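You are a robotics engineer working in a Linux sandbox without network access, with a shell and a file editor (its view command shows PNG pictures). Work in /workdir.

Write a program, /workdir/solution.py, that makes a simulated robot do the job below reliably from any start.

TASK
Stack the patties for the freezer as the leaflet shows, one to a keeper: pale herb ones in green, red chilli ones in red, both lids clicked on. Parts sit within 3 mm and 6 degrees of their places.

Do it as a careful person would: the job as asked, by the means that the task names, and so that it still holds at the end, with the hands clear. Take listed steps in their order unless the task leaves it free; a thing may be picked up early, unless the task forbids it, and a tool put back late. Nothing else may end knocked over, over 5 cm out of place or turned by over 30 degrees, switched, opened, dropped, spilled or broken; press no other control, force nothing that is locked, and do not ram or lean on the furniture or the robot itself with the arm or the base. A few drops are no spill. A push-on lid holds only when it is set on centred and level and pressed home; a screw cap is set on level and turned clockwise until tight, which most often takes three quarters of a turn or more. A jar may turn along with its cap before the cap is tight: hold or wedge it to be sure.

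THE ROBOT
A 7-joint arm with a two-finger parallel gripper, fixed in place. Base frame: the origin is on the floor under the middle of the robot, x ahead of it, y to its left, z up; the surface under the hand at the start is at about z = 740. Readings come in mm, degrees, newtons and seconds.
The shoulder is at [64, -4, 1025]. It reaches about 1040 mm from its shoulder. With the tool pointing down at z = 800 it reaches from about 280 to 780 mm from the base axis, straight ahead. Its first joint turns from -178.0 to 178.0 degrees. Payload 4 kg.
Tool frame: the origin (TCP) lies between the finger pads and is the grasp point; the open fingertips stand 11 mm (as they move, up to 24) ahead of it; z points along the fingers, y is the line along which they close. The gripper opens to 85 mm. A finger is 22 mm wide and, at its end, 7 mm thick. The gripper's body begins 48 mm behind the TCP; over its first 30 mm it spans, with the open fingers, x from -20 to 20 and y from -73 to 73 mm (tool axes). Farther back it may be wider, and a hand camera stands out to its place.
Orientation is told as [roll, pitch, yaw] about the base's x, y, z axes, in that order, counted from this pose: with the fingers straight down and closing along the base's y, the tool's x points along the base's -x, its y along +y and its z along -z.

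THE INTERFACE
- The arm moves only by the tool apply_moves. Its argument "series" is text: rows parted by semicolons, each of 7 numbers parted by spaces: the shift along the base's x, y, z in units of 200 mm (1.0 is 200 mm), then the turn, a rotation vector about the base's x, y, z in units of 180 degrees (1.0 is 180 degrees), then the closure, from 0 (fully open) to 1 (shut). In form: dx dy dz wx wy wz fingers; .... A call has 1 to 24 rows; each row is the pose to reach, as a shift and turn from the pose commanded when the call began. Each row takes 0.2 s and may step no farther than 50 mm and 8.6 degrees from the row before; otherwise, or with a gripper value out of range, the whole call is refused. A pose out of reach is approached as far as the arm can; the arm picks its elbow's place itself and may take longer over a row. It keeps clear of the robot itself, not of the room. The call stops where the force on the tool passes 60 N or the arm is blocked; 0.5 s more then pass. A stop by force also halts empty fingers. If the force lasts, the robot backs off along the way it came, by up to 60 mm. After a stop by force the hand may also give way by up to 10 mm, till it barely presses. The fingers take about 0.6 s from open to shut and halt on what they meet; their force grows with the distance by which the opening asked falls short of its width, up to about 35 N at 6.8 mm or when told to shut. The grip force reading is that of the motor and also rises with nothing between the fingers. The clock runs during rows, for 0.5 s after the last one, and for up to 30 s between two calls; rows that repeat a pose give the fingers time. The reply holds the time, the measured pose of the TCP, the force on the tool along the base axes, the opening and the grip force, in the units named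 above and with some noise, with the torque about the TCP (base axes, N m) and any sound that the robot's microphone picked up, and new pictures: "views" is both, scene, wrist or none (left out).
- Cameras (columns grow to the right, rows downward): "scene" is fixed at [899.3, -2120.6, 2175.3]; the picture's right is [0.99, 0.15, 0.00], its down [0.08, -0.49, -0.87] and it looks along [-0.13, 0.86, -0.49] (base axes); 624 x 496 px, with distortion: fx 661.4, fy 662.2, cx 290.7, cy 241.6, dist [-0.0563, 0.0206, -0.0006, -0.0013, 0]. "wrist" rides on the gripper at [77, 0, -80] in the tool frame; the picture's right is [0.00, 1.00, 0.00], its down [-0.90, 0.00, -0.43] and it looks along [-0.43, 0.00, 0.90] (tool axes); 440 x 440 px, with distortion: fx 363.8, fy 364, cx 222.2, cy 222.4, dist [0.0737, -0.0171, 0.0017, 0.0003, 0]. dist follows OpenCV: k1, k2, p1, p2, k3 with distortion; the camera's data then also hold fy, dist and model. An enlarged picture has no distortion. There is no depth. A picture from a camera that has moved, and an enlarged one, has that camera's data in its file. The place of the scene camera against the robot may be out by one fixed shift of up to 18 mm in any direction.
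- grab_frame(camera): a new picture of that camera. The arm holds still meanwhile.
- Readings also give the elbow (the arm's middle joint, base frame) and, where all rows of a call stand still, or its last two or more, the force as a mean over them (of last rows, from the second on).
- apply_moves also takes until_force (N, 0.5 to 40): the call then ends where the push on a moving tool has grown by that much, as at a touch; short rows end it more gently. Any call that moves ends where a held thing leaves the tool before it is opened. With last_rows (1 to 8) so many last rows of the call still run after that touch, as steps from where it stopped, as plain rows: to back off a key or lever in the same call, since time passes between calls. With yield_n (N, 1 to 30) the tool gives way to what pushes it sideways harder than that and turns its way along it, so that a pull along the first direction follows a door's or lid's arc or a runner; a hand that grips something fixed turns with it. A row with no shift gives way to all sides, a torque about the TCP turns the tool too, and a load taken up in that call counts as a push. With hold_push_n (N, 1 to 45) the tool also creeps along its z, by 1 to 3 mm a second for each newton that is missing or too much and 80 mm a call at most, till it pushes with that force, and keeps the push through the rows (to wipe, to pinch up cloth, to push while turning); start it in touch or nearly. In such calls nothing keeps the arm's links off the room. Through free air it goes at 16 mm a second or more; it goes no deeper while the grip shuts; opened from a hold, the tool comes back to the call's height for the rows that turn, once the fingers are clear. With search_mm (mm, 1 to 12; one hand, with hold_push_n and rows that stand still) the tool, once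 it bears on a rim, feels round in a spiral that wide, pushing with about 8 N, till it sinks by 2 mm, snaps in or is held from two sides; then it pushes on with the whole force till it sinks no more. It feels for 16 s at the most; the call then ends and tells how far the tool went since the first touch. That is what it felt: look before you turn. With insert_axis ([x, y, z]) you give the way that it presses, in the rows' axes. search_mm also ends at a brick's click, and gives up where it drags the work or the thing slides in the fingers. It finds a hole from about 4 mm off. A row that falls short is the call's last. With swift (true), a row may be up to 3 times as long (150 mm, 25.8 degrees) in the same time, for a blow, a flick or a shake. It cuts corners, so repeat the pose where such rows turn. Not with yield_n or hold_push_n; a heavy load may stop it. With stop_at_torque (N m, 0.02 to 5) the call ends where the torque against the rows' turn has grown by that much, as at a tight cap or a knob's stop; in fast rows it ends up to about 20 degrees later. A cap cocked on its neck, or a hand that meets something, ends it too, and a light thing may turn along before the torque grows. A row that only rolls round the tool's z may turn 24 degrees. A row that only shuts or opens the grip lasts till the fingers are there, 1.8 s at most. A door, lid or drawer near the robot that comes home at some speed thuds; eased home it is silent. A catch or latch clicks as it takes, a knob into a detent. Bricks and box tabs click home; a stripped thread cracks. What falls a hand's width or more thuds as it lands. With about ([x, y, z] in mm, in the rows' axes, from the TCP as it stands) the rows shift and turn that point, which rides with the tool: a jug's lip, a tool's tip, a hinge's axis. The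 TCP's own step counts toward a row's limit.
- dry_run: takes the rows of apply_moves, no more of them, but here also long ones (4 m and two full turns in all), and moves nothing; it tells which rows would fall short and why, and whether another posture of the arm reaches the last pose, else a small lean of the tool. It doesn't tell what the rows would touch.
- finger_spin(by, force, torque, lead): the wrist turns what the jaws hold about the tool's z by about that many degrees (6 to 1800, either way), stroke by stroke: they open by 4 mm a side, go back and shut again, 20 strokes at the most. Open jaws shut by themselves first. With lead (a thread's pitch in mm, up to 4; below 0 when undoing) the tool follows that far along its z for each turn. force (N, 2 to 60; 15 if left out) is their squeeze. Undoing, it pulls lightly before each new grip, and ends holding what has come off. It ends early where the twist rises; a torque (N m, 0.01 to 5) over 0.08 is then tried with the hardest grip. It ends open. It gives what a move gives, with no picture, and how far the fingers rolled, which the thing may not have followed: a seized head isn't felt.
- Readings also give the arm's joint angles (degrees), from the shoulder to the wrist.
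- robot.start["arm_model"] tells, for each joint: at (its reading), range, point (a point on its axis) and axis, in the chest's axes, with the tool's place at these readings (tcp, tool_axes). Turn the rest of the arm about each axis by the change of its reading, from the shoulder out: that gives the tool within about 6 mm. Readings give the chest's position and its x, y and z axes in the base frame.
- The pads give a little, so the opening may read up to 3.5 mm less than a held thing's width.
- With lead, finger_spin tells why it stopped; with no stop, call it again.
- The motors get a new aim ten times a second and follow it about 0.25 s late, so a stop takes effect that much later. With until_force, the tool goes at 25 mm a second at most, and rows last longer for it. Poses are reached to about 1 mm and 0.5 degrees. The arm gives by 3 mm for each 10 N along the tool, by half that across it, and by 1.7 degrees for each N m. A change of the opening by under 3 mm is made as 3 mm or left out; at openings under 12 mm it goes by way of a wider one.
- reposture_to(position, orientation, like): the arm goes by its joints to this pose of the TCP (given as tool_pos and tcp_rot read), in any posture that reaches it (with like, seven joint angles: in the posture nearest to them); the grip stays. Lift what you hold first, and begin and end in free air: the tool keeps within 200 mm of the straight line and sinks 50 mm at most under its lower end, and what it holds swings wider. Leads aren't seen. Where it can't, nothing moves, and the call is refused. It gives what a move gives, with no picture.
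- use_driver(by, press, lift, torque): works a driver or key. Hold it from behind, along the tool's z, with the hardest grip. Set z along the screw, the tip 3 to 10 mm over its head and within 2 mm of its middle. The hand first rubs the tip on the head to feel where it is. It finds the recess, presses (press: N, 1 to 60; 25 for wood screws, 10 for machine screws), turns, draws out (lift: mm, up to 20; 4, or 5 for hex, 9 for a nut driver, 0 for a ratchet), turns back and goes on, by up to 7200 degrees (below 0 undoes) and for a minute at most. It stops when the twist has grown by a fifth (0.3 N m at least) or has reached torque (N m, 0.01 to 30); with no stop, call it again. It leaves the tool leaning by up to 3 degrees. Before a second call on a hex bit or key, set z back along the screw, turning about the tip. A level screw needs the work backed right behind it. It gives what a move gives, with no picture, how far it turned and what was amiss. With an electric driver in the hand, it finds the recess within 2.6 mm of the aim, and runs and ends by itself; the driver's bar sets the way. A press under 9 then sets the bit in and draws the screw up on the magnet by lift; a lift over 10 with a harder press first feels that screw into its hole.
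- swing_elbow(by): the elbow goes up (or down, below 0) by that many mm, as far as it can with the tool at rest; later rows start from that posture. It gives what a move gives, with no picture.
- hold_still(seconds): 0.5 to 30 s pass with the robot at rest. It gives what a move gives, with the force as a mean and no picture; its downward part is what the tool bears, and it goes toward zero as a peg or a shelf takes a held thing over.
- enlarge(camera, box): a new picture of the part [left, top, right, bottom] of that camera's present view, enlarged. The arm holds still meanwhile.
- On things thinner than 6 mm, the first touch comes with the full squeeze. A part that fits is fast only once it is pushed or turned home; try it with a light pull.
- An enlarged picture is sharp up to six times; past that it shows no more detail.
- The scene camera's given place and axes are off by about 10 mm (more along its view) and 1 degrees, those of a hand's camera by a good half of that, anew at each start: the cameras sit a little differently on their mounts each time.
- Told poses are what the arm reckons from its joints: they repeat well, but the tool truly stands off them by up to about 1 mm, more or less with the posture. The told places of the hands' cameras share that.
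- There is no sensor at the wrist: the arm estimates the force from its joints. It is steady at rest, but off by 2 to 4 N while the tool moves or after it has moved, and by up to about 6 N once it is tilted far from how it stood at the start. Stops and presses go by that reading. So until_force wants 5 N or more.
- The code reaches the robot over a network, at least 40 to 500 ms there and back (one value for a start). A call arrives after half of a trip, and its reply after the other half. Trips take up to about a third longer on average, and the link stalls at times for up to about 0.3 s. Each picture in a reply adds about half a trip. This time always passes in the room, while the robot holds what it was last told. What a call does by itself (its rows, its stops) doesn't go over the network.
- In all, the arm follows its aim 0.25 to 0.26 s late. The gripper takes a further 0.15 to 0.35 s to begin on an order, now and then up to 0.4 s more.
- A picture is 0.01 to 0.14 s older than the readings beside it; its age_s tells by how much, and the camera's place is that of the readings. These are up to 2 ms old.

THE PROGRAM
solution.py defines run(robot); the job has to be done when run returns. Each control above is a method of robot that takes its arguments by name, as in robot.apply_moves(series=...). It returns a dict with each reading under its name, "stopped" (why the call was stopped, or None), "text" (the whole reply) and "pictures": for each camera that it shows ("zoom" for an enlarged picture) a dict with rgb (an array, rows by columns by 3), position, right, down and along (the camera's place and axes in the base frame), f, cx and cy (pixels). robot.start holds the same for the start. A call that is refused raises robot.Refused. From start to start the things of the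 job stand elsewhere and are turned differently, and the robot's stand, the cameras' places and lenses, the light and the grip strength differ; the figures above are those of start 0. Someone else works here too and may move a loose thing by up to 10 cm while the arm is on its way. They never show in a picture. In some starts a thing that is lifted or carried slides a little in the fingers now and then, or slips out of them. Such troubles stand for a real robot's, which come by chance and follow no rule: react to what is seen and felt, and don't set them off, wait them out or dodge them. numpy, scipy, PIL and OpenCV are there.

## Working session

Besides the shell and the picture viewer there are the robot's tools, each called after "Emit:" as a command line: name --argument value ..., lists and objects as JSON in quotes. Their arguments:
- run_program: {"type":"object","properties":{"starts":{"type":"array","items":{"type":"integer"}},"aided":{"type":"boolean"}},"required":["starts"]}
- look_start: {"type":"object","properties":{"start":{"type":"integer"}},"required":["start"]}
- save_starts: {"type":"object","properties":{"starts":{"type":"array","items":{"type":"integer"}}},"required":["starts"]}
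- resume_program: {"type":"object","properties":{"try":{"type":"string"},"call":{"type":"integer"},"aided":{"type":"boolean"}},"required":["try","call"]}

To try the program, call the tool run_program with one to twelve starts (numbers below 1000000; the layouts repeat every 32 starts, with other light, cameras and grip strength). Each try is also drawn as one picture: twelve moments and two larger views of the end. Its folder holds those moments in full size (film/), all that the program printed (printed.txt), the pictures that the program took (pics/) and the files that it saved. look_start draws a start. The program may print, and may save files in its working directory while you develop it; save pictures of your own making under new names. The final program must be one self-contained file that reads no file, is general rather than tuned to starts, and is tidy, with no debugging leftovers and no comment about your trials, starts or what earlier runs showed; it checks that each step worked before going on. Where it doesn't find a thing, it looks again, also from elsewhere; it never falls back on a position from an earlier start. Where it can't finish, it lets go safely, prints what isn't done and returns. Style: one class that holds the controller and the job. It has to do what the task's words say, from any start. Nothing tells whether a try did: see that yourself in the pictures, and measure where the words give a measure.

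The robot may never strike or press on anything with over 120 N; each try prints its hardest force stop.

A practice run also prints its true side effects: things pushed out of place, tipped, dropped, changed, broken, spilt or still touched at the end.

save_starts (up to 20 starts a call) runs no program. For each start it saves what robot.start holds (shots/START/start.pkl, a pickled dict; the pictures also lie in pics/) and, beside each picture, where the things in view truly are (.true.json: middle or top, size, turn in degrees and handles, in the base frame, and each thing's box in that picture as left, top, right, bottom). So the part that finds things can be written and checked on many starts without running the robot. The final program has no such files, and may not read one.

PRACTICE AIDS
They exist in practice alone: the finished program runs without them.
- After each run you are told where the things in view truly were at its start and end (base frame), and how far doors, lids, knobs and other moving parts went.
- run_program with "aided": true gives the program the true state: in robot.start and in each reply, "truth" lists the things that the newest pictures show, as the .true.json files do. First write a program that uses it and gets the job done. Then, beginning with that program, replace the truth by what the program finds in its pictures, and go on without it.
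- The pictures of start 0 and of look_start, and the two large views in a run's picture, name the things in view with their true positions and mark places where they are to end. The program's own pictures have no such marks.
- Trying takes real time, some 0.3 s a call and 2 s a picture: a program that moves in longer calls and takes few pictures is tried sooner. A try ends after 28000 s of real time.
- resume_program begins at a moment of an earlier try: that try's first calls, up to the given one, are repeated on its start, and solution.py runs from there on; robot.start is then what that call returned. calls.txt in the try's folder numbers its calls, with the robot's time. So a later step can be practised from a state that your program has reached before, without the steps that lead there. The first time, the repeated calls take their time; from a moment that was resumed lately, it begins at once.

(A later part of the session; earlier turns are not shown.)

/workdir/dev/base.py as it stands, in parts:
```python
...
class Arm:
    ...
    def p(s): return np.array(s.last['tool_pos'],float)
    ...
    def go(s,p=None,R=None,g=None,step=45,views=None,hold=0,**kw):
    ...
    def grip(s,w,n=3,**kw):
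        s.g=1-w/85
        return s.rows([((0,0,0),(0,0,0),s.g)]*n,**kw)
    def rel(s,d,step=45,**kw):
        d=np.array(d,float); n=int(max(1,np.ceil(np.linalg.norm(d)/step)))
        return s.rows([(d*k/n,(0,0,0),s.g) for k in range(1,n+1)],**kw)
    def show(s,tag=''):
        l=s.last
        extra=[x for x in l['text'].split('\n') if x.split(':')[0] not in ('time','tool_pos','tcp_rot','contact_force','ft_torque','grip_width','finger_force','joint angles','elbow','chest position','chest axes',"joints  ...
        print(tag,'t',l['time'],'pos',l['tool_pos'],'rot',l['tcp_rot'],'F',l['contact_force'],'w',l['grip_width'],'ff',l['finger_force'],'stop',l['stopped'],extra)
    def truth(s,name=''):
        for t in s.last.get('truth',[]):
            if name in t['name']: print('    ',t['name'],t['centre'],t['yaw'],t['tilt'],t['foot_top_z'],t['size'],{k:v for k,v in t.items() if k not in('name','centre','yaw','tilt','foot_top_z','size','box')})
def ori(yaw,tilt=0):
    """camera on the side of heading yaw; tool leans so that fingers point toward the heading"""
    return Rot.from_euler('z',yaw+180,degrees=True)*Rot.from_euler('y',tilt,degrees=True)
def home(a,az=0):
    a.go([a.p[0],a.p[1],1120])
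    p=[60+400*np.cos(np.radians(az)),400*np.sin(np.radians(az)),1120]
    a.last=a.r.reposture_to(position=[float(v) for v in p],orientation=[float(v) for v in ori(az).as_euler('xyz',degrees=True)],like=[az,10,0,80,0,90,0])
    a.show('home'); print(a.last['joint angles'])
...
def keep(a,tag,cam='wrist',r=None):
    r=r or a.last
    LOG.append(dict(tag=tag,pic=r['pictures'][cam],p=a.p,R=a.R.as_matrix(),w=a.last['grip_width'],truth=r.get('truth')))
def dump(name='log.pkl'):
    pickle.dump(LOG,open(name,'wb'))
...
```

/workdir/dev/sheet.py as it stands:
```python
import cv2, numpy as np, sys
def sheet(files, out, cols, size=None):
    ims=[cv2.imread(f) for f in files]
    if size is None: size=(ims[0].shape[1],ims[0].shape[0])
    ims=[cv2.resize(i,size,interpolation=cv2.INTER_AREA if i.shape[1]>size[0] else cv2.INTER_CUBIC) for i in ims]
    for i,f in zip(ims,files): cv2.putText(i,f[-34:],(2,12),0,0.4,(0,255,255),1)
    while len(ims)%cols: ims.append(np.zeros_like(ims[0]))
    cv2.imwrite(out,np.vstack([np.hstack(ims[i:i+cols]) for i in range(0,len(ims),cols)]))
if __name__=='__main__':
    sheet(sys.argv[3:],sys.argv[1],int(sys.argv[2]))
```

View /workdir/dev/a.png

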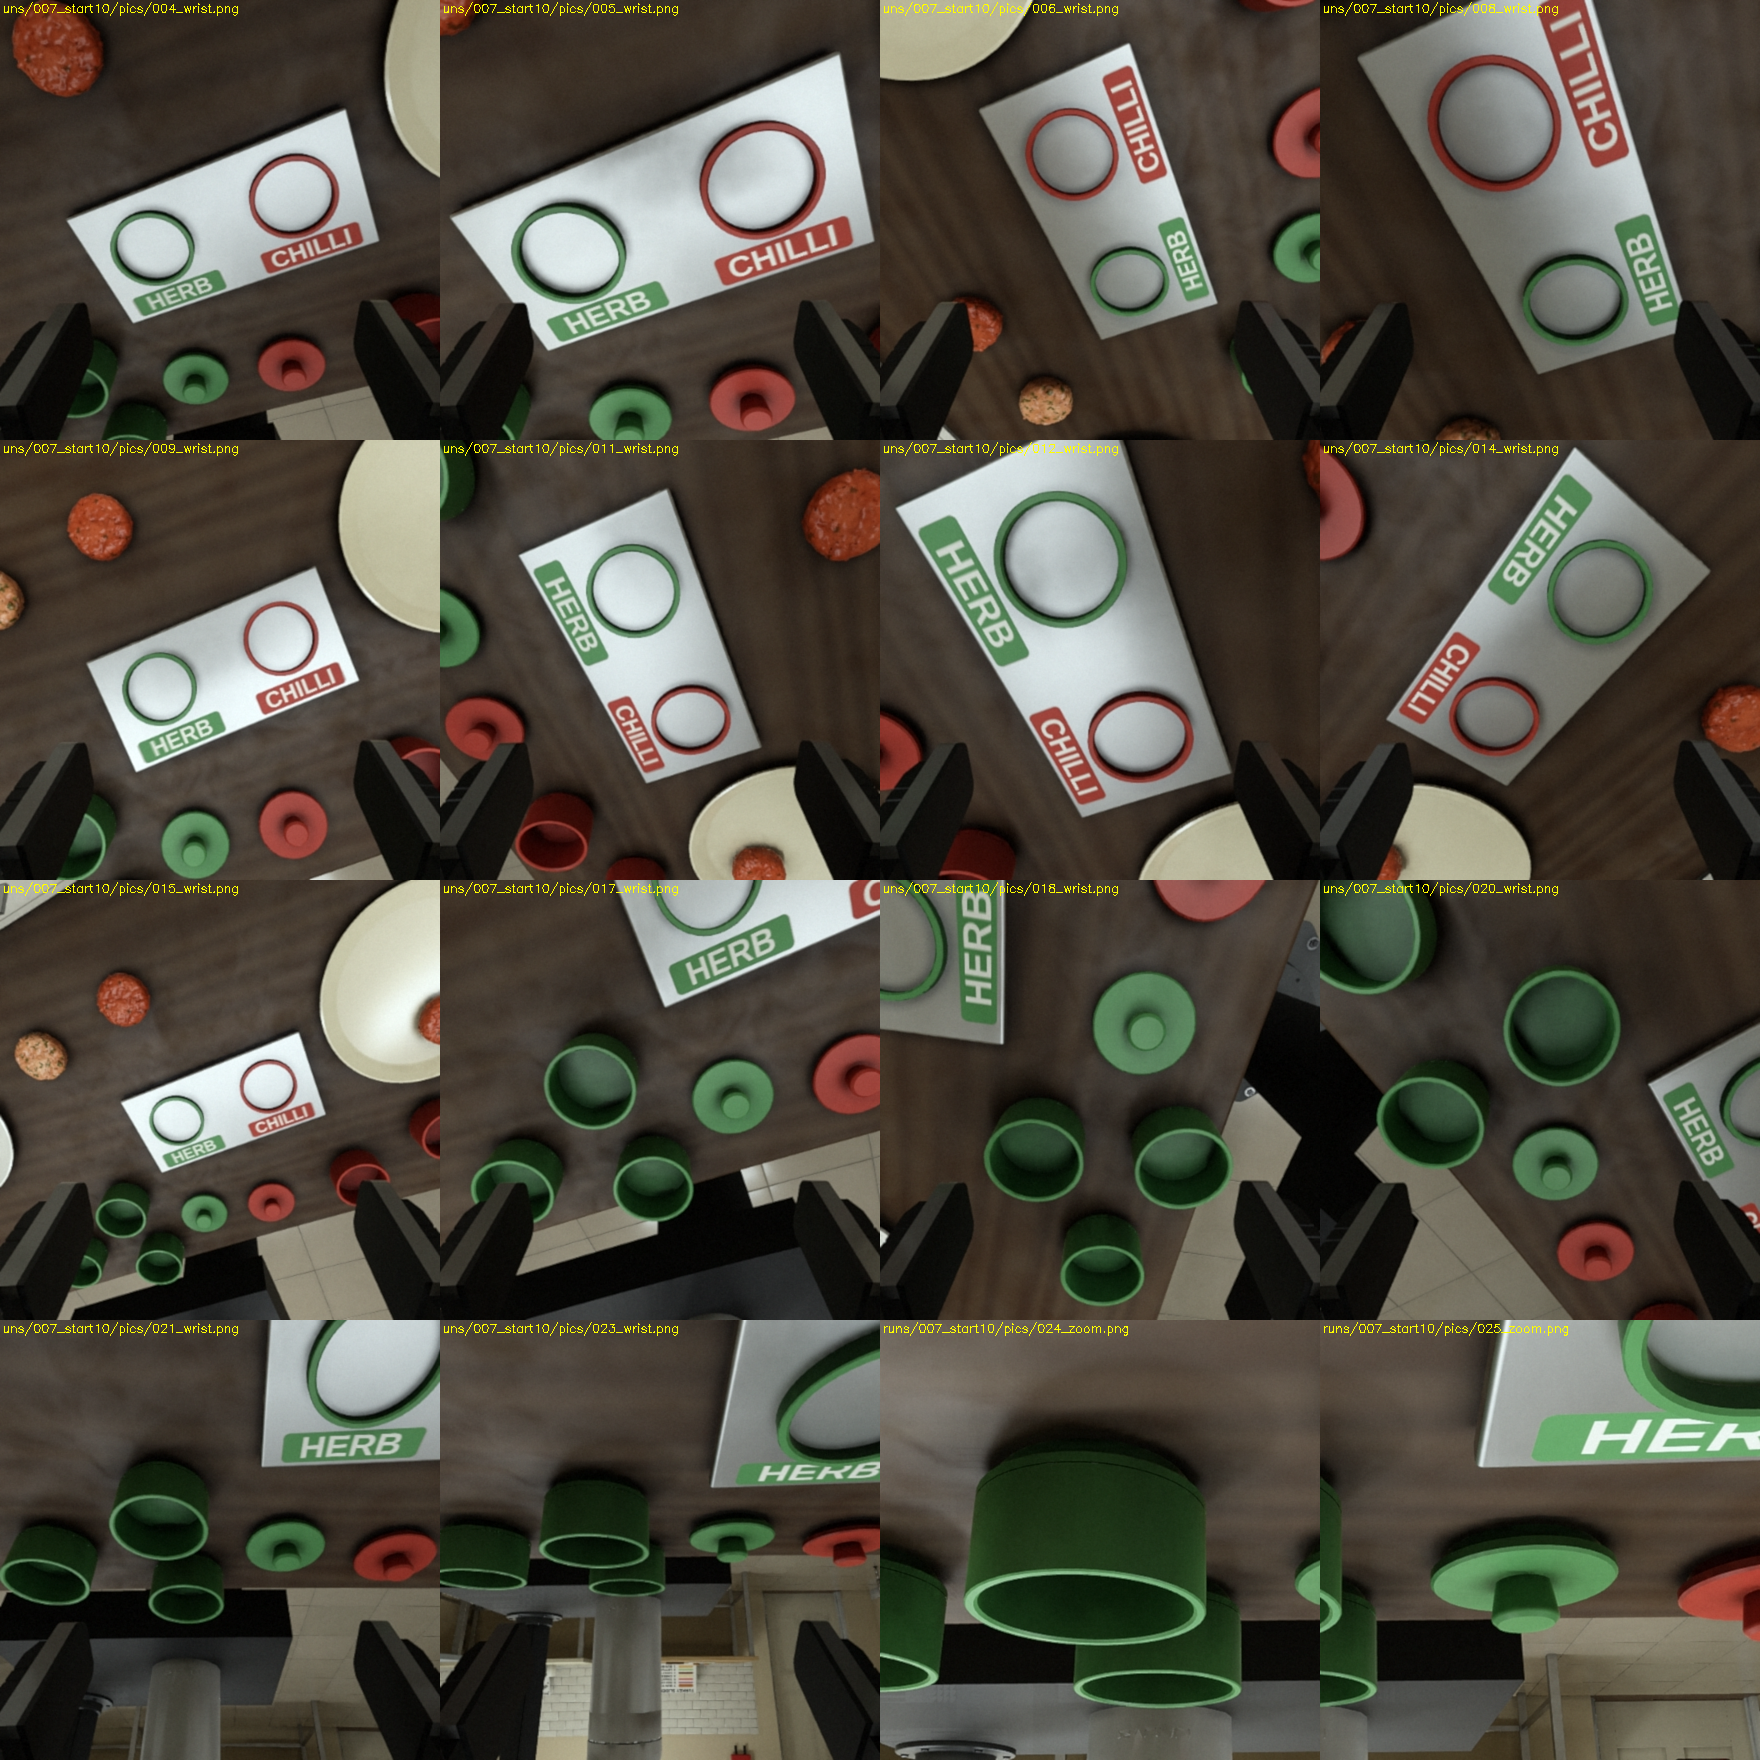

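```bash
cd /workdir && cat > dev/vis.py <<'E'
import numpy as np, cv2
from scipy.spatial.transform import Rotation as Rot
from scipy.optimize import least_squares
from scipy.ndimage import gaussian_filter1d, map_coordinates
class View:
    def __init__(s,pic,fix=np.zeros(6)):
        s.rgb=pic['rgb'].astype(np.float32)
        s.A0=np.array([pic['right'],pic['down'],pic['along']],float).T
        s.A0=Rot.from_matrix(s.A0).as_matrix()
        s.c0=np.array(pic['position'],float)
        s.K=np.array([[pic['f'],0,pic['cx']],[0,pic.get('fy',pic['f']),pic['cy']],[0,0,1.]])
        s.d=np.array(pic.get('dist',np.zeros(5)),float)
        s.set(fix)
    def set(s,fix):
        s.c=s.c0+s.A0@fix[:3]; s.A=s.A0@Rot.from_rotvec(fix[3:6],degrees=True).as_matrix()
    def project(s,P):
        q=(np.asarray(P,float)-s.c)@s.A
        x,y=q[...,0]/q[...,2],q[...,1]/q[...,2]
        k1,k2,p1,p2,k3=s.d; r=x*x+y*y; k=1+r*(k1+r*(k2+r*k3))
        return np.stack([s.K[0,0]*(x*k+2*p1*x*y+p2*(r+2*x*x))+s.K[0,2],s.K[1,1]*(y*k+p1*(r+2*y*y)+2*p2*x*y)+s.K[1,2]],-1)
    def norm(s,uv):
        n=cv2.undistortPoints(np.asarray(uv,float).reshape(-1,1,2),s.K,s.d).reshape(-1,2)
        return np.c_[n,np.ones(len(n))]
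    def onplane(s,n,z):
        d=n@s.A.T
        return s.c+d*((z-s.c[2])/d[:,2])[:,None]
    def chroma(s,col):
        r,g,b=s.rgb.transpose(2,0,1)
        return g-(r+b)/2 if col=='green' else r-(g+b)/2
    def band(s,ch,c,r,half,span,n=90):
        a=np.arange(n)*2*np.pi/n; u=np.c_[np.cos(a),np.sin(a),0*a]
        st=0.2; o=np.arange(-span-half-1,span+half+1.01,st)
        P=np.array(c)+u[:,None]*(r+o)[None,:,None]
        uv=s.project(P)
        v=map_coordinates(ch,[uv[...,1],uv[...,0]],order=1,cval=np.nan)
        g=gaussian_filter1d(v,0.4/st,axis=1,order=1)/st
        k=int(round(half/st))
        resp=g[:,:-2*k]-g[:,2*k:]; o=o[k:-k]
        ok=np.isfinite(resp).all(1); resp=np.nan_to_num(resp)
        i=resp[:,1:-1].argmax(1)+1; j=np.arange(n)
        y0,y1,y2=resp[j,i-1],resp[j,i],resp[j,i+1]
        off=o[i]+st*np.clip(0.5*(y0-y2)/(y0-2*y1+y2-1e-9),-1,1)
        ok&=y1>0.3*np.median(y1)
        return s.project(np.array(c)+u*(r+off)[:,None])[ok],y1[ok]
E
cat > dev/t1.py <<'E'
import pickle,sys; sys.path.insert(0,'dev')
from vis import *
L=pickle.load(open('runs/007_start10/log.pkl','rb'))
V=[View(l['pic']) for l in L if l['tag']!='z']
feats=[['green',480,-125,758,28.5],['red',484,-230,758,28.5],['green',385,-12,776,28.5],['green',328,78,776,28.5],['green',294,-21,776,28.5]]
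use={0:range(9),1:range(9),2:[8,9,10,11,12,13],3:[8,10,11,12],4:[8,9,10,11,12]}
fix=np.zeros(6); C=np.array([f[1:] for f in feats],float)
def fitc(P,c,r):
    return least_squares(lambda x:np.hypot(*(P[:,:2]-x).T)-r,c[:2],loss='cauchy',f_scale=0.5).x
for it,span in enumerate([10,4,2,1.5]):
    obs=[]
    for k in use:
        for i in use[k]:
            v=V[i]; c=C[k,:3].copy()
            for sp in ([span,span/2,2] if it<2 else [span]):
                uv,w=v.band(v.chroma(feats[k][0]),c,C[k,3],1.5,sp)
                c[:2]=fitc(v.onplane(v.norm(uv),c[2]),c,C[k,3])
            obs.append((k,i,v.norm(uv),c))
    def res(x):
        for v in V: v.set(x[:6])
        Cx=x[6:].reshape(-1,4); out=[]
        for k,i,n,c in obs:
            P=V[i].onplane(n,Cx[k,2]); out.append(np.hypot(*(P[:,:2]-Cx[k,:2]).T)-Cx[k,3])
        out.append((Cx[2:,2]-776)*0.3)
        return np.concatenate(out)
    r=least_squares(res,np.r_[fix,C.ravel()],loss='soft_l1',f_scale=0.3)
    fix=r.x[:6]; C=r.x[6:].reshape(-1,4); res(r.x)
    print(it,fix.round(2),np.median(abs(r.fun)).round(3)); print(C.round(2))
for k,i,n,c in obs:
    P=V[i].onplane(n,C[k,2]); print(k,i,len(n),(fitc(P,c,C[k,3])-C[k,:2]).round(2),np.median(np.hypot(*(P[:,:2]-C[k,:2]).T)).round(2))
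print(np.linalg.norm(C[0,:2]-C[1,:2]))
pickle.dump((fix,C),open('dev/fix10.pkl','wb'))
E
python3 dev/t1.py
```

```text
0 [ 0.1  -1.4  -2.78  0.06 -0.04  0.64] 0.154
[[ 473.72 -121.31  757.48   28.88]
 [ 477.31 -230.84  757.67   28.91]
 [ 384.46  -11.62  775.9    28.39]
 [ 327.31   78.23  775.81   28.41]
 [ 293.71  -20.81  776.23   28.38]]
1 [ 0.08 -1.42 -2.67  0.05 -0.03  0.64] 0.159
[[ 473.72 -121.34  757.5    28.87]
 [ 477.31 -230.82  757.68   28.9 ]
 [ 384.46  -11.65  775.91   28.38]
 [ 327.31   78.19  775.8    28.41]
 [ 293.73  -20.84  776.19   28.37]]
2 [ 0.09 -1.43 -2.68  0.05 -0.03  0.63] 0.159
[[ 473.72 -121.33  757.49   28.87]
 [ 477.31 -230.82  757.68   28.9 ]
 [ 384.46  -11.64  775.9    28.39]
 [ 327.31   78.19  775.8    28.41]
 [ 293.73  -20.84  776.19   28.37]]
3 [ 0.1  -1.43 -2.66  0.05 -0.04  0.63] 0.159
[[ 473.72 -121.34  757.49   28.87]
 [ 477.31 -230.82  757.67   28.9 ]
 [ 384.46  -11.65  775.9    28.39]
 [ 327.31   78.17  775.8    28.4 ]
 [ 293.73  -20.84  776.19   28.37]]
0 0 90 [-0.16 -0.03] 28.86
0 1 90 [ 0.07 -0.06] 28.86
0 2 90 [-0.09 -0.09] 28.98
0 3 90 [0.06 0.32] 28.93
0 4 90 [-0.14  0.08] 28.8
0 5 90 [0.15 0.2 ] 28.77
0 6 90 [0.13 0.  ] 28.78
0 7 90 [-0.1  -0.21] 28.98
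0 8 90 [ 0.09 -0.2 ] 28.78
1 0 90 [-0.11 -0.01] 28.9
1 1 90 [0.07 0.12] 28.89
1 2 90 [-0.24 -0.21] 28.77
1 3 90 [0.04 0.28] 28.86
1 4 90 [-0.08  0.41] 28.77
1 5 90 [0.02 0.07] 29.0
1 6 90 [ 0.16 -0.07] 29.02
1 7 90 [-0.11 -0.41] 29.01
1 8 90 [ 0.2  -0.19] 28.89
2 8 90 [ 0.08 -0.  ] 28.34
2 9 90 [-0.02 -0.01] 28.35
2 10 90 [-0.05 -0.07] 28.34
2 11 90 [-0.06  0.11] 28.34
2 12 90 [0.25 0.02] 28.47
2 13 90 [-0.18 -0.12] 28.57
3 8 60 [-0.04  0.29] 28.29
3 10 90 [-0.02 -0.08] 28.37
3 11 40 [-0.03 -0.12] 28.49
3 12 77 [0.04 0.1 ] 28.44
4 8 90 [ 0.03 -0.07] 28.23
4 9 90 [-0.14 -0.08] 28.37
4 10 90 [ 0.14 -0.09] 28.25
4 11 90 [0.05 0.16] 28.32
4 12 90 [-0.11  0.01] 28.56
109.54085913651272
```

```bash
cd /workdir && cat dev/base.py > solution.py; cat >> solution.py <<'E'
def run(robot):
    a=Arm(robot)
    home(a)
    G=np.array([473.7,-121.3]); K=np.array([384.5,-11.6])
    a.go([*K,850],ori(0)); a.go([*K,790],ori(0)); a.go([*K,773],ori(0),views='wrist'); a.show(); keep(a,'k0')
    for w in (64,61,58,55):
        a.grip(w); a.show('w%d'%w)
    a.go([*K,850],ori(0),views='wrist'); a.show(); keep(a,'k1'); a.truth('green keeper')
    a.go([*G,850],ori(0)); a.go([*G,800],ori(0),views='wrist'); a.show(); keep(a,'k2')
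    a.go([*G,795],ori(0)); a.show()
    a.rel([0,0,-20],step=1,until_force=6); a.show('touch')
    a.grip(80,views='wrist'); a.show(); a.truth('green keeper')
    a.go([*G,850],ori(0),views='wrist'); a.show(); keep(a,'k3'); a.truth('green keeper')
    P=np.array([592,-19])
    a.grip(70)
    a.go([*P,850],ori(0)); a.go([*P,790],ori(0)); a.go([*P,769],ori(0),views='wrist'); a.show(); keep(a,'p0')
    for w in (56,53,50,47):
        a.grip(w); a.show('w%d'%w)
    a.go([*P,800],ori(0),views='wrist'); a.show(); keep(a,'p1'); a.truth('herb patty')
    a.go([*P,769],ori(0)); a.grip(70); a.go([*P,850],ori(0),views='wrist');  a.truth('herb patty')
    dump()
E
```

```text
(no output)
```

Emit:
run_program --starts '[10]' --aided true

```text
start 10: the program ran to its end; ended at 55 s after 28 calls; force stops 0; side effects: none; picture: runs/008_start10/film.png
truly, at the start (base frame, mm): keeper holder middle [469.0, -177.0, 749.0], turned -88.0 degrees; green keeper middle [385.0, -12.0, 758.0], turned 84.0 degrees; herb patty middle [371.0, 251.0, 749.0], turned 3.0 degrees; green keeper middle [328.0, 78.0, 758.0], turned -57.0 degrees; herb patty middle [611.0, 139.0, 756.0], turned -52.0 degrees; green keeper middle [294.0, -21.0, 758.0], turned 0.0 degrees; herb patty middle [592.0, -19.0, 749.0], turned -72.0 degrees; red keeper middle [331.0, -297.0, 758.0], turned 16.0 degrees; chilli patty middle [614.0, -125.0, 749.0], turned -93.0 degrees; red keeper middle [365.0, -398.0, 758.0], turned 73.0 degrees; chilli patty middle [468.0, -578.0, 749.0], turned 21.0 degrees; chilli patty middle [485.0, -417.0, 754.0], turned -63.0 degrees; green lid middle [333.0, -99.0, 752.0], turned 86.0 degrees; red lid middle [320.0, -186.0, 752.0], turned -64.0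 degrees; leaflet middle [814.0, -130.0, 873.0], turned -83.0 degrees; patty plate middle [521.0, -398.0, 747.0], turned 88.0 degrees
truly, at the end (base frame, mm): keeper holder middle [469.0, -177.0, 749.0], turned -88.0 degrees; green keeper middle [474.0, -121.0, 770.0], turned 84.0 degrees; herb patty middle [371.0, 251.0, 749.0], turned 3.0 degrees; green keeper middle [328.0, 78.0, 758.0], turned -57.0 degrees; herb patty middle [611.0, 139.0, 756.0], turned -52.0 degrees; green keeper middle [294.0, -21.0, 758.0], turned 0.0 degrees; herb patty middle [664.0, -26.0, 749.0], turned -74.0 degrees; red keeper middle [331.0, -297.0, 758.0], turned 16.0 degrees; chilli patty middle [614.0, -125.0, 749.0], turned -93.0 degrees; chilli patty middle [485.0, -417.0, 754.0], turned -63.0 degrees; green lid middle [333.0, -99.0, 752.0], turned 86.0 degrees; red lid middle [320.0, -186.0, 752.0], turned -64.0 degrees; patty plate middle [553.0, 154.0, 747.0], turned 82.0 degrees; leaflet middle [814.0, -130.0, 873.0], turned -83.0 degrees; patty plate middle [521.0, -398.0, 747.0], turned 88.0 degrees
473.6, -121.1, 795.0] rot [0.0, 0.0, 179.9] F [1.3, 0.8, -0.1] w 59.6 ff 19.5 stop None []
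touch t 32.0 pos [473.3, -121.3, 785.3] rot [0.0, 0.1, -179.6] F [0.4, 1.7, -0.2] w 59.6 ff 20.0 stop stopped in row 14: the force on the tool changed by as much as was asked; the commanded pose now lies on the row's line, as far along as the tool got ["stopped in row 14: the force on the tool changed by as much as was asked; the commanded pose now lies on the row's line, as far along as the tool got"]
 t 34.0 pos [473.3, -121.3, 785.3] rot [0.0, 0.1, -179.6] F [0.4, 1.5, -0.4] w 80.7 ff 0.2 stop None ['mean force: [0.38, 1.59, -0.36]']
     green keeper [474.0, -121.0, 770.0] 84.0 0 [752.0, 788.0] [60.0, 60.0, 36.0] {}
     green keeper [328.0, 78.0, 758.0] -57.0 0 [740.0, 776.0] [60.0, 60.0, 36.0] {}
     green keeper [294.0, -21.0, 758.0] 0.0 0 [740.0, 776.0] [60.0, 60.0, 36.0] {}
 t 35.7 pos [474.0, -121.6, 850.3] rot [0.0, 0.1, 179.9] F [0.3, 1.6, -1.2] w 80.7 ff 0.0 stop None []
     green keeper [474.0, -121.0, 770.0] 84.0 0 [752.0, 788.0] [60.0, 60.0, 36.0] {}
     green keeper [328.0, 78.0, 758.0] -57.0 0 [740.0, 776.0] [60.0, 60.0, 36.0] {}
     green keeper [294.0, -21.0, 758.0] 0.0 0 [740.0, 776.0] [60.0, 60.0, 36.0] {}
 t 42.0 pos [591.4, -19.3, 769.3] rot [0.0, 0.1, -179.6] F [0.9, -0.2, -1.0] w 70.7 ff 0.0 stop None []
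w56 t 44.4 pos [591.6, -19.0, 769.1] rot [0.0, 0.1, -179.6] F [0.9, 0.0, -1.3] w 55.5 ff 0.1 stop None ['mean force: [0.91, -0.02, -1.4]']
w53 t 46.0 pos [591.6, -19.0, 769.1] rot [0.0, 0.1, -179.6] F [0.9, 0.0, -1.3] w 52.9 ff 0.0 stop None ['mean force: [0.9, -0.04, -1.39]']
w50 t 47.5 pos [591.7, -19.0, 769.1] rot [0.0, 0.1, -179.6] F [0.9, 0.0, -1.4] w 49.6 ff 0.1 stop None ['mean force: [0.91, -0.04, -1.39]']
w47 t 49.1 pos [591.7, -19.0, 769.1] rot [0.0, 0.1, -179.6] F [0.8, -0.1, -1.3] w 46.6 ff 0.1 stop None ['mean force: [0.93, -0.03, -1.41]']
 t 50.2 pos [591.4, -19.3, 799.9] rot [0.0, 0.2, 179.8] F [0.4, 1.6, -2.8] w 46.6 ff 0.2 stop None []
     herb patty [371.0, 251.0, 749.0] 3.0 0 [740.0, 759.0] [51.0, 51.0, 19.0] {}
     herb patty [611.0, 139.0, 756.0] -52.0 3 [744.0, 767.0] [51.0, 51.0, 19.0] {}
     herb patty [664.0, -26.0, 749.0] -74.0 0 [740.0, 759.0] [51.0, 51.0, 19.0] {}
     herb patty [371.0, 251.0, 749.0] 3.0 0 [740.0, 759.0] [51.0, 51.0, 19.0] {}
     herb patty [611.0, 139.0, 756.0] -52.0 3 [744.0, 767.0] [51.0, 51.0, 19.0] {}
     herb patty [664.0, -26.0, 749.0] -74.0 0 [740.0, 759.0] [51.0, 51.0, 19.0] {}
```

```bash
cd /workdir && cat runs/008_start10/printed.txt | cut -c1-170; python3 dev/sheet.py dev/a.png 4 $(ls runs/008_start10/pics/*.png | grep -v 000_)
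```

```text
home t 10.0 pos [459.6, 0.2, 1120.2] rot [0.1, -0.1, 179.9] F [-1.6, 0.5, -0.2] w 85.1 ff 0.1 stop None []
[0.5, 11.8, 0.7, 79.5, 0.0, 88.9, 0.1]
 t 14.8 pos [384.2, -12.0, 772.7] rot [0.0, -0.1, -179.6] F [-0.2, 0.1, -0.8] w 85.1 ff 0.0 stop None []
w64 t 17.0 pos [384.4, -11.8, 773.2] rot [0.0, 0.0, -179.6] F [0.1, 0.2, -0.9] w 64.0 ff 0.1 stop None ['mean force: [0.07, 0.14, -0.9]']
w61 t 18.5 pos [384.4, -11.9, 773.2] rot [0.0, 0.0, -179.6] F [0.1, 0.0, -1.0] w 61.0 ff 0.1 stop None ['mean force: [0.07, 0.14, -0.89]']
w58 t 20.1 pos [384.5, -12.0, 773.3] rot [0.0, 0.0, -179.6] F [0.1, 0.1, -1.1] w 59.6 ff 19.9 stop None ['mean force: [0.1, 0.14, -0.75]']
w55 t 21.8 pos [384.5, -12.0, 773.3] rot [0.0, 0.0, -179.6] F [0.1, 0.1, -0.8] w 59.6 ff 20.0 stop None ['mean force: [0.07, 0.13, -0.79]']
 t 23.3 pos [384.1, -11.3, 850.8] rot [0.0, 0.1, 179.9] F [-1.2, 0.7, -1.1] w 59.6 ff 19.8 stop None []
     green keeper [385.0, -11.0, 836.0] 83.0 0 [817.0, 854.0] [60.0, 60.0, 36.0] {}
     green keeper [328.0, 78.0, 758.0] -57.0 0 [740.0, 776.0] [60.0, 60.0, 36.0] {}
     green keeper [294.0, -21.0, 758.0] 0.0 0 [740.0, 776.0] [60.0, 60.0, 36.0] {}
 t 26.8 pos [473.9, -121.0, 800.5] rot [0.0, 0.1, 179.9] F [0.7, 0.8, 0.7] w 59.6 ff 19.8 stop None []
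 t 28.2 pos [473.6, -121.1, 795.0] rot [0.0, 0.0, 179.9] F [1.3, 0.8, -0.1] w 59.6 ff 19.5 stop None []
touch t 32.0 pos [473.3, -121.3, 785.3] rot [0.0, 0.1, -179.6] F [0.4, 1.7, -0.2] w 59.6 ff 20.0 stop stopped in row 14: the force on the tool changed by as much as was a
 t 34.0 pos [473.3, -121.3, 785.3] rot [0.0, 0.1, -179.6] F [0.4, 1.5, -0.4] w 80.7 ff 0.2 stop None ['mean force: [0.38, 1.59, -0.36]']
     green keeper [474.0, -121.0, 770.0] 84.0 0 [752.0, 788.0] [60.0, 60.0, 36.0] {}
     green keeper [328.0, 78.0, 758.0] -57.0 0 [740.0, 776.0] [60.0, 60.0, 36.0] {}
     green keeper [294.0, -21.0, 758.0] 0.0 0 [740.0, 776.0] [60.0, 60.0, 36.0] {}
 t 35.7 pos [474.0, -121.6, 850.3] rot [0.0, 0.1, 179.9] F [0.3, 1.6, -1.2] w 80.7 ff 0.0 stop None []
     green keeper [474.0, -121.0, 770.0] 84.0 0 [752.0, 788.0] [60.0, 60.0, 36.0] {}
     green keeper [328.0, 78.0, 758.0] -57.0 0 [740.0, 776.0] [60.0, 60.0, 36.0] {}
     green keeper [294.0, -21.0, 758.0] 0.0 0 [740.0, 776.0] [60.0, 60.0, 36.0] {}
 t 42.0 pos [591.4, -19.3, 769.3] rot [0.0, 0.1, -179.6] F [0.9, -0.2, -1.0] w 70.7 ff 0.0 stop None []
w56 t 44.4 pos [591.6, -19.0, 769.1] rot [0.0, 0.1, -179.6] F [0.9, 0.0, -1.3] w 55.5 ff 0.1 stop None ['mean force: [0.91, -0.02, -1.4]']
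w53 t 46.0 pos [591.6, -19.0, 769.1] rot [0.0, 0.1, -179.6] F [0.9, 0.0, -1.3] w 52.9 ff 0.0 stop None ['mean force: [0.9, -0.04, -1.39]']
w50 t 47.5 pos [591.7, -19.0, 769.1] rot [0.0, 0.1, -179.6] F [0.9, 0.0, -1.4] w 49.6 ff 0.1 stop None ['mean force: [0.91, -0.04, -1.39]']
w47 t 49.1 pos [591.7, -19.0, 769.1] rot [0.0, 0.1, -179.6] F [0.8, -0.1, -1.3] w 46.6 ff 0.1 stop None ['mean force: [0.93, -0.03, -1.41]']
 t 50.2 pos [591.4, -19.3, 799.9] rot [0.0, 0.2, 179.8] F [0.4, 1.6, -2.8] w 46.6 ff 0.2 stop None []
     herb patty [371.0, 251.0, 749.0] 3.0 0 [740.0, 759.0] [51.0, 51.0, 19.0] {}
     herb patty [611.0, 139.0, 756.0] -52.0 3 [744.0, 767.0] [51.0, 51.0, 19.0] {}
     herb patty [664.0, -26.0, 749.0] -74.0 0 [740.0, 759.0] [51.0, 51.0, 19.0] {}
     herb patty [371.0, 251.0, 749.0] 3.0 0 [740.0, 759.0] [51.0, 51.0, 19.0] {}
     herb patty [611.0, 139.0, 756.0] -52.0 3 [744.0, 767.0] [51.0, 51.0, 19.0] {}
     herb patty [664.0, -26.0, 749.0] -74.0 0 [740.0, 759.0] [51.0, 51.0, 19.0] {}
```

View /workdir/dev/a.png

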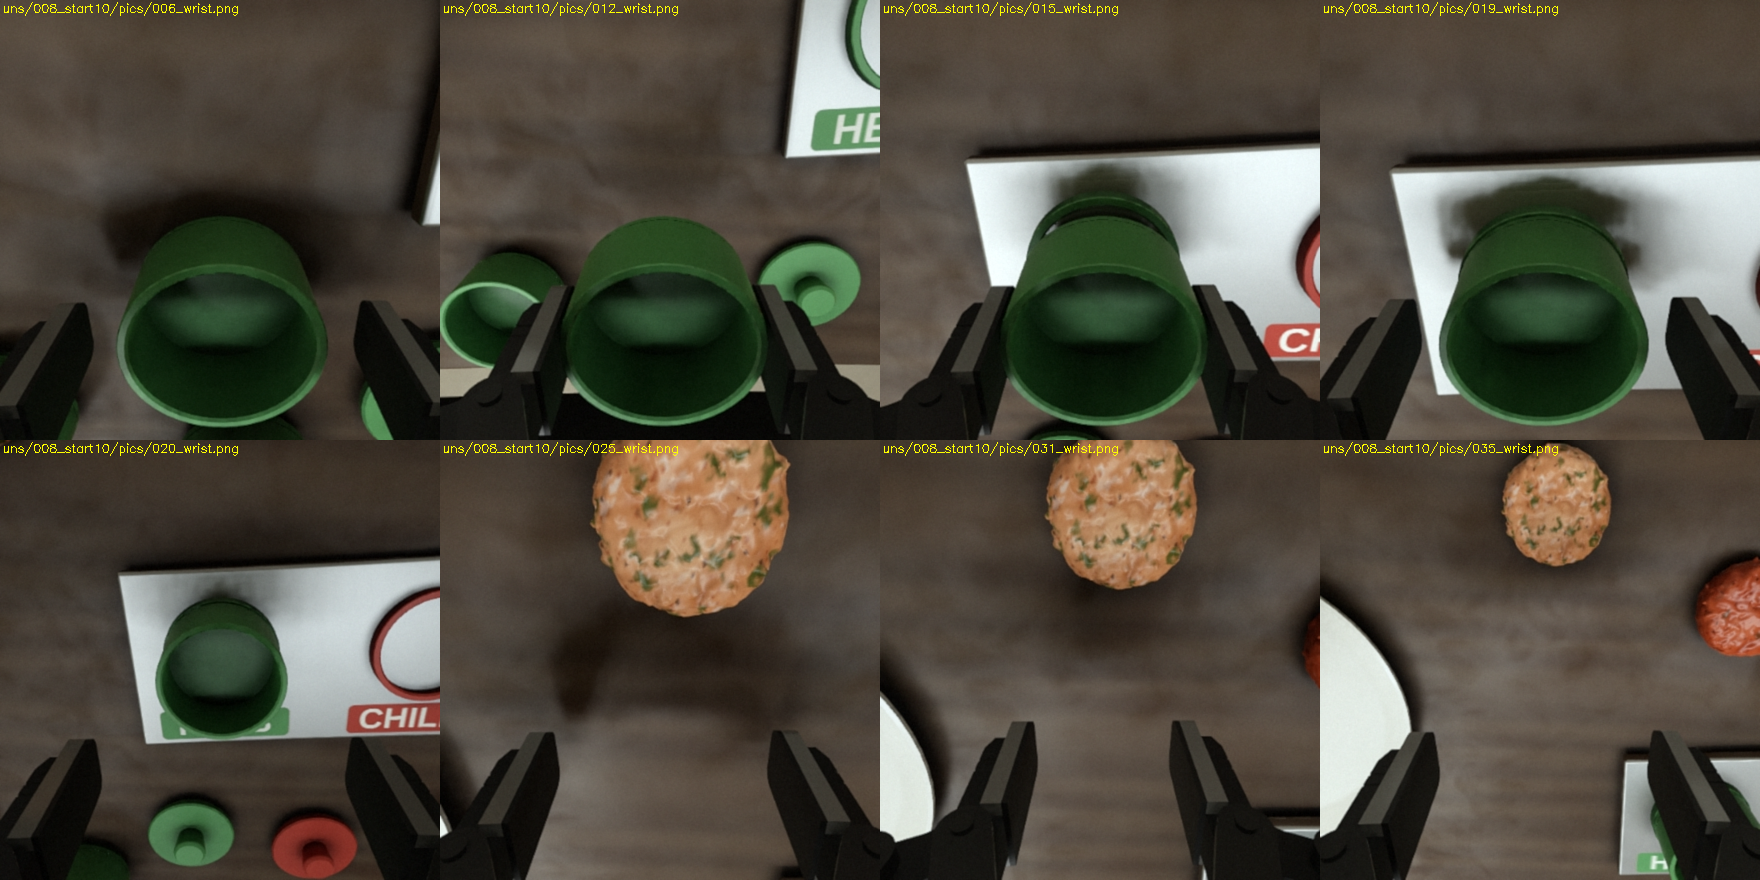

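```bash
cd /workdir && cat >> dev/base.py <<'E'
def near(a,name,xy):
    c=[t for t in a.last['truth'] if t['name']==name]
    return min(c,key=lambda t:np.hypot(*(np.array(t['centre'][:2])-xy[:2])))
def reach(a,name,xy,R,z):
    xy=np.array(xy,float)
    for k in range(3):
        a.go([*xy,850],R); a.go([*xy,z+28],R,views='wrist')
        t=near(a,name,xy); n=np.array(t['centre'][:2])
        if np.hypot(*(n-xy))<3: break
        print('moved',xy,n); xy=n; a.go([*a.p[:2],850],R)
    a.go([*n,z],R)
    return n
E
cat dev/base.py > solution.py; cat >> solution.py <<'E'
def run(robot):
    a=Arm(robot)
    home(a)
    for name,xy,yaw,z,ws in [('herb patty',(592,-19),0,769,(53,50,47)),('herb patty',(371,251),30,769,(54,51,48,45)),('chilli patty',(614,-125),0,769,(52,49,46,43,40)),('chilli patty',(468,-578),-50,769,(0,))]:
        a.grip(70); R=ori(yaw)
        P=reach(a,name,xy,R,z); a.show(name)
        for w in ws:
            a.grip(w,n=4); a.show('w%d'%w)
        a.go([*P,800],R,views='wrist'); a.show(); keep(a,'p1'); print(near(a,name,P))
        a.go([*P,z+1],R); a.grip(70); a.go([*P,850],R,views='wrist'); keep(a,'p2'); print(near(a,name,P))
    dump()
E
```

```text
(no output)
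```

Emit:
run_program --starts '[10]' --aided true

```text
start 10: the program ran to its end; ended at 92 s after 47 calls; force stops 0; side effects: ke herb patty2 broken; ke chilli patty0 broken; ke chilli patty1 broken; picture: runs/009_start10/film.png
truly, at the start (base frame, mm): keeper holder middle [469.0, -177.0, 749.0], turned -88.0 degrees; green keeper middle [385.0, -12.0, 758.0], turned 84.0 degrees; herb patty middle [371.0, 251.0, 749.0], turned 3.0 degrees; green keeper middle [328.0, 78.0, 758.0], turned -57.0 degrees; herb patty middle [611.0, 139.0, 756.0], turned -52.0 degrees; green keeper middle [294.0, -21.0, 758.0], turned 0.0 degrees; herb patty middle [592.0, -19.0, 749.0], turned -72.0 degrees; red keeper middle [331.0, -297.0, 758.0], turned 16.0 degrees; chilli patty middle [614.0, -125.0, 749.0], turned -93.0 degrees; red keeper middle [365.0, -398.0, 758.0], turned 73.0 degrees; chilli patty middle [468.0, -578.0, 749.0], turned 21.0 degrees; chilli patty middle [485.0, -417.0, 754.0], turned -63.0 degrees; green lid middle [333.0, -99.0, 752.0], turned 86.0 degrees; red lid middle [320.0, -186.0, 752.0], turned -64.0 degrees; leaflet middle [814.0, -130.0, 873.0], turned -83.0 degrees; patty plate middle [521.0, -398.0, 747.0], turned 88.0 degrees
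truly, at the end (base frame, mm): keeper holder middle [469.0, -177.0, 749.0], turned -88.0 degrees; green keeper middle [385.0, -12.0, 758.0], turned 84.0 degrees; herb patty middle [370.0, 251.0, 749.0], turned 4.0 degrees; green keeper middle [328.0, 78.0, 758.0], turned -57.0 degrees; herb patty middle [611.0, 139.0, 756.0], turned -52.0 degrees; green keeper middle [294.0, -21.0, 758.0], turned 0.0 degrees; herb patty middle [592.0, -19.0, 749.0], turned -72.0 degrees; red keeper middle [331.0, -297.0, 758.0], turned 16.0 degrees; chilli patty middle [615.0, -125.0, 749.0], turned -95.0 degrees; red keeper middle [365.0, -398.0, 758.0], turned 73.0 degrees; chilli patty middle [468.0, -578.0, 749.0], turned 22.0 degrees; red keeper middle [365.0, -511.0, 758.0], turned -37.0 degrees; chilli patty middle [485.0, -417.0, 754.0], turned -63.0 degrees; green lid middle [333.0, -99.0, 752.0], turned 86.0 degrees; red lid middle [320.0, -186.0, 752.0], turned -64.0 degrees; patty plate middle [521.0, -398.0, 747.0], turned 88.0 degrees
0.3, -0.1, -150.1] F [-0.7, 0.1, 0.1] w 47.4 ff 10.2 stop None ['mean force: [-0.7, 0.08, -0.11]']
 t 45.6 pos [371.6, 250.7, 800.2] rot [0.4, 0.2, -150.1] F [1.4, 1.0, -1.4] w 47.4 ff 10.0 stop None []
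{'name': 'herb patty', 'centre': [371.0, 251.0, 780.0], 'size': [51.0, 51.0, 19.0], 'yaw': 3.0, 'tilt': 1, 'foot_top_z': [770.0, 790.0]}
{'name': 'herb patty', 'centre': [370.0, 251.0, 749.0], 'size': [51.0, 51.0, 19.0], 'yaw': 4.0, 'tilt': 0, 'foot_top_z': [740.0, 759.0]}
chilli patty t 58.2 pos [613.7, -125.5, 769.0] rot [-0.2, 0.0, -179.7] F [1.0, 0.7, -0.9] w 70.3 ff 0.0 stop None []
w52 t 60.4 pos [613.4, -125.1, 768.7] rot [-0.2, 0.0, -179.7] F [1.2, 0.6, -1.0] w 52.5 ff 0.0 stop None ['mean force: [1.16, 0.58, -0.98]']
w49 t 62.5 pos [613.5, -125.2, 768.7] rot [0.1, 0.1, -179.7] F [0.8, 0.7, -1.3] w 49.6 ff 0.0 stop stopped in row 4: the held thing left the tool; the commanded pose is now the measured one ['mean force: [1.0, 0.67, -0.65]', 'stopped in row 4: the held thing left the tool; the commanded pose is now the measured one']
w46 t 64.2 pos [613.7, -125.2, 769.2] rot [0.1, 0.1, -179.7] F [0.7, 0.8, -1.1] w 46.6 ff 0.9 stop None ['mean force: [0.78, 0.72, -1.27]']
w43 t 67.2 pos [613.3, -125.3, 767.4] rot [0.2, 0.0, -179.7] F [0.9, 0.8, -1.8] w 52.9 ff 0.1 stop None ['mean force: [0.47, 0.63, 0.3]']
w40 t 69.2 pos [613.5, -125.4, 768.9] rot [0.2, 0.0, -179.7] F [1.3, 0.7, -0.2] w 41.4 ff 8.4 stop None ['mean force: [1.21, 0.67, -0.38]']
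 t 70.4 pos [613.6, -124.7, 799.2] rot [0.2, 0.0, -179.7] F [0.0, 0.8, -1.9] w 41.4 ff 8.5 stop None []
{'name': 'chilli patty', 'centre': [615.0, -125.0, 780.0], 'size': [51.0, 51.0, 19.0], 'yaw': -94.0, 'tilt': 0, 'foot_top_z': [770.0, 789.0]}
{'name': 'chilli patty', 'centre': [615.0, -125.0, 749.0], 'size': [51.0, 51.0, 19.0], 'yaw': -95.0, 'tilt': 0, 'foot_top_z': [740.0, 759.0]}
chilli patty t 82.8 pos [468.8, -579.0, 771.8] rot [0.2, 0.1, 129.9] F [0.9, 0.5, 0.6] w 70.7 ff 0.1 stop None []
w0 t 85.5 pos [468.3, -578.3, 771.4] rot [0.1, 0.2, 129.9] F [0.2, -0.6, 3.1] w 28.9 ff 33.1 stop None ['mean force: [-0.28, 0.79, 1.17]']
 t 86.6 pos [467.2, -577.7, 796.6] rot [0.0, -0.3, 129.9] F [0.0, 0.9, -4.0] w 24.8 ff 34.5 stop None []
{'name': 'chilli patty', 'centre': [466.0, -577.0, 775.0], 'size': [51.0, 51.0, 19.0], 'yaw': 20.0, 'tilt': 0, 'foot_top_z': [765.0, 784.0]}
{'name': 'chilli patty', 'centre': [468.0, -578.0, 749.0], 'size': [51.0, 51.0, 19.0], 'yaw': 22.0, 'tilt': 0, 'foot_top_z': [740.0, 759.0]}
```

```bash
cd /workdir && cat runs/009_start10/printed.txt | cut -c1-140; python3 dev/sheet.py dev/a.png 5 $(ls runs/009_start10/pics/*.png | grep -v 000_)
```

```text
home t 10.0 pos [460.2, -0.1, 1120.3] rot [0.0, 0.1, 179.9] F [-1.3, 1.3, 0.8] w 85.1 ff 0.1 stop None []
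[1.0, 11.7, 1.6, 79.6, -0.3, 88.6, 0.5]
herb patty t 17.0 pos [592.1, -18.8, 769.2] rot [0.0, 0.1, -179.6] F [1.4, 1.4, -1.6] w 70.3 ff 0.1 stop None []
w53 t 19.1 pos [591.8, -18.7, 769.1] rot [0.0, 0.1, -179.6] F [1.4, 1.4, -1.8] w 53.3 ff 0.0 stop None ['mean force: [1.31, 1.34, -1.79]']
w50 t 20.9 pos [591.8, -18.7, 769.2] rot [0.0, 0.1, -179.6] F [1.2, 1.4, -1.8] w 50.3 ff 0.4 stop None ['mean force: [1.27, 1.35, -1.76]']
w47 t 23.1 pos [591.8, -18.8, 768.3] rot [0.0, 0.1, -179.6] F [1.3, 0.8, -2.2] w 47.4 ff 0.1 stop stopped in row 4: the held thing left the 
 t 24.4 pos [591.9, -18.8, 800.1] rot [0.0, 0.1, 179.9] F [-0.3, -0.7, -2.6] w 47.4 ff 0.1 stop None []
{'name': 'herb patty', 'centre': [592.0, -19.0, 749.0], 'size': [51.0, 51.0, 19.0], 'yaw': -72.0, 'tilt': 0, 'foot_top_z': [740.0, 759.0]}
{'name': 'herb patty', 'centre': [592.0, -19.0, 749.0], 'size': [51.0, 51.0, 19.0], 'yaw': -72.0, 'tilt': 0, 'foot_top_z': [740.0, 759.0]}
herb patty t 36.6 pos [371.1, 250.8, 769.4] rot [-0.2, -0.2, -150.1] F [-0.5, 0.0, -0.9] w 69.9 ff 0.1 stop None []
w54 t 38.9 pos [371.0, 251.0, 769.1] rot [-0.3, -0.1, -150.1] F [-0.7, 0.2, -1.1] w 54.0 ff 0.0 stop None ['mean force: [-0.71, 0.15, -1.18]
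w51 t 40.8 pos [370.9, 251.0, 769.1] rot [-0.3, -0.1, -150.1] F [-0.6, 0.1, -1.2] w 51.1 ff 0.0 stop None ['mean force: [-0.7, 0.16, -1.16]'
w48 t 42.5 pos [371.0, 251.0, 769.4] rot [-0.3, -0.1, -150.1] F [-0.8, 0.2, -0.1] w 49.2 ff 3.4 stop None ['mean force: [-0.75, 0.19, -0.64]
w45 t 44.5 pos [371.0, 250.9, 769.9] rot [-0.3, -0.1, -150.1] F [-0.7, 0.1, 0.1] w 47.4 ff 10.2 stop None ['mean force: [-0.7, 0.08, -0.11]'
 t 45.6 pos [371.6, 250.7, 800.2] rot [0.4, 0.2, -150.1] F [1.4, 1.0, -1.4] w 47.4 ff 10.0 stop None []
{'name': 'herb patty', 'centre': [371.0, 251.0, 780.0], 'size': [51.0, 51.0, 19.0], 'yaw': 3.0, 'tilt': 1, 'foot_top_z': [770.0, 790.0]}
{'name': 'herb patty', 'centre': [370.0, 251.0, 749.0], 'size': [51.0, 51.0, 19.0], 'yaw': 4.0, 'tilt': 0, 'foot_top_z': [740.0, 759.0]}
chilli patty t 58.2 pos [613.7, -125.5, 769.0] rot [-0.2, 0.0, -179.7] F [1.0, 0.7, -0.9] w 70.3 ff 0.0 stop None []
w52 t 60.4 pos [613.4, -125.1, 768.7] rot [-0.2, 0.0, -179.7] F [1.2, 0.6, -1.0] w 52.5 ff 0.0 stop None ['mean force: [1.16, 0.58, -0.98]']
w49 t 62.5 pos [613.5, -125.2, 768.7] rot [0.1, 0.1, -179.7] F [0.8, 0.7, -1.3] w 49.6 ff 0.0 stop stopped in row 4: the held thing left the
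w46 t 64.2 pos [613.7, -125.2, 769.2] rot [0.1, 0.1, -179.7] F [0.7, 0.8, -1.1] w 46.6 ff 0.9 stop None ['mean force: [0.78, 0.72, -1.27]']
w43 t 67.2 pos [613.3, -125.3, 767.4] rot [0.2, 0.0, -179.7] F [0.9, 0.8, -1.8] w 52.9 ff 0.1 stop None ['mean force: [0.47, 0.63, 0.3]']
w40 t 69.2 pos [613.5, -125.4, 768.9] rot [0.2, 0.0, -179.7] F [1.3, 0.7, -0.2] w 41.4 ff 8.4 stop None ['mean force: [1.21, 0.67, -0.38]']
 t 70.4 pos [613.6, -124.7, 799.2] rot [0.2, 0.0, -179.7] F [0.0, 0.8, -1.9] w 41.4 ff 8.5 stop None []
{'name': 'chilli patty', 'centre': [615.0, -125.0, 780.0], 'size': [51.0, 51.0, 19.0], 'yaw': -94.0, 'tilt': 0, 'foot_top_z': [770.0, 789.0]
{'name': 'chilli patty', 'centre': [615.0, -125.0, 749.0], 'size': [51.0, 51.0, 19.0], 'yaw': -95.0, 'tilt': 0, 'foot_top_z': [740.0, 759.0]
chilli patty t 82.8 pos [468.8, -579.0, 771.8] rot [0.2, 0.1, 129.9] F [0.9, 0.5, 0.6] w 70.7 ff 0.1 stop None []
w0 t 85.5 pos [468.3, -578.3, 771.4] rot [0.1, 0.2, 129.9] F [0.2, -0.6, 3.1] w 28.9 ff 33.1 stop None ['mean force: [-0.28, 0.79, 1.17]']
 t 86.6 pos [467.2, -577.7, 796.6] rot [0.0, -0.3, 129.9] F [0.0, 0.9, -4.0] w 24.8 ff 34.5 stop None []
{'name': 'chilli patty', 'centre': [466.0, -577.0, 775.0], 'size': [51.0, 51.0, 19.0], 'yaw': 20.0, 'tilt': 0, 'foot_top_z': [765.0, 784.0]}
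{'name': 'chilli patty', 'centre': [468.0, -578.0, 749.0], 'size': [51.0, 51.0, 19.0], 'yaw': 22.0, 'tilt': 0, 'foot_top_z': [740.0, 759.0]}
```

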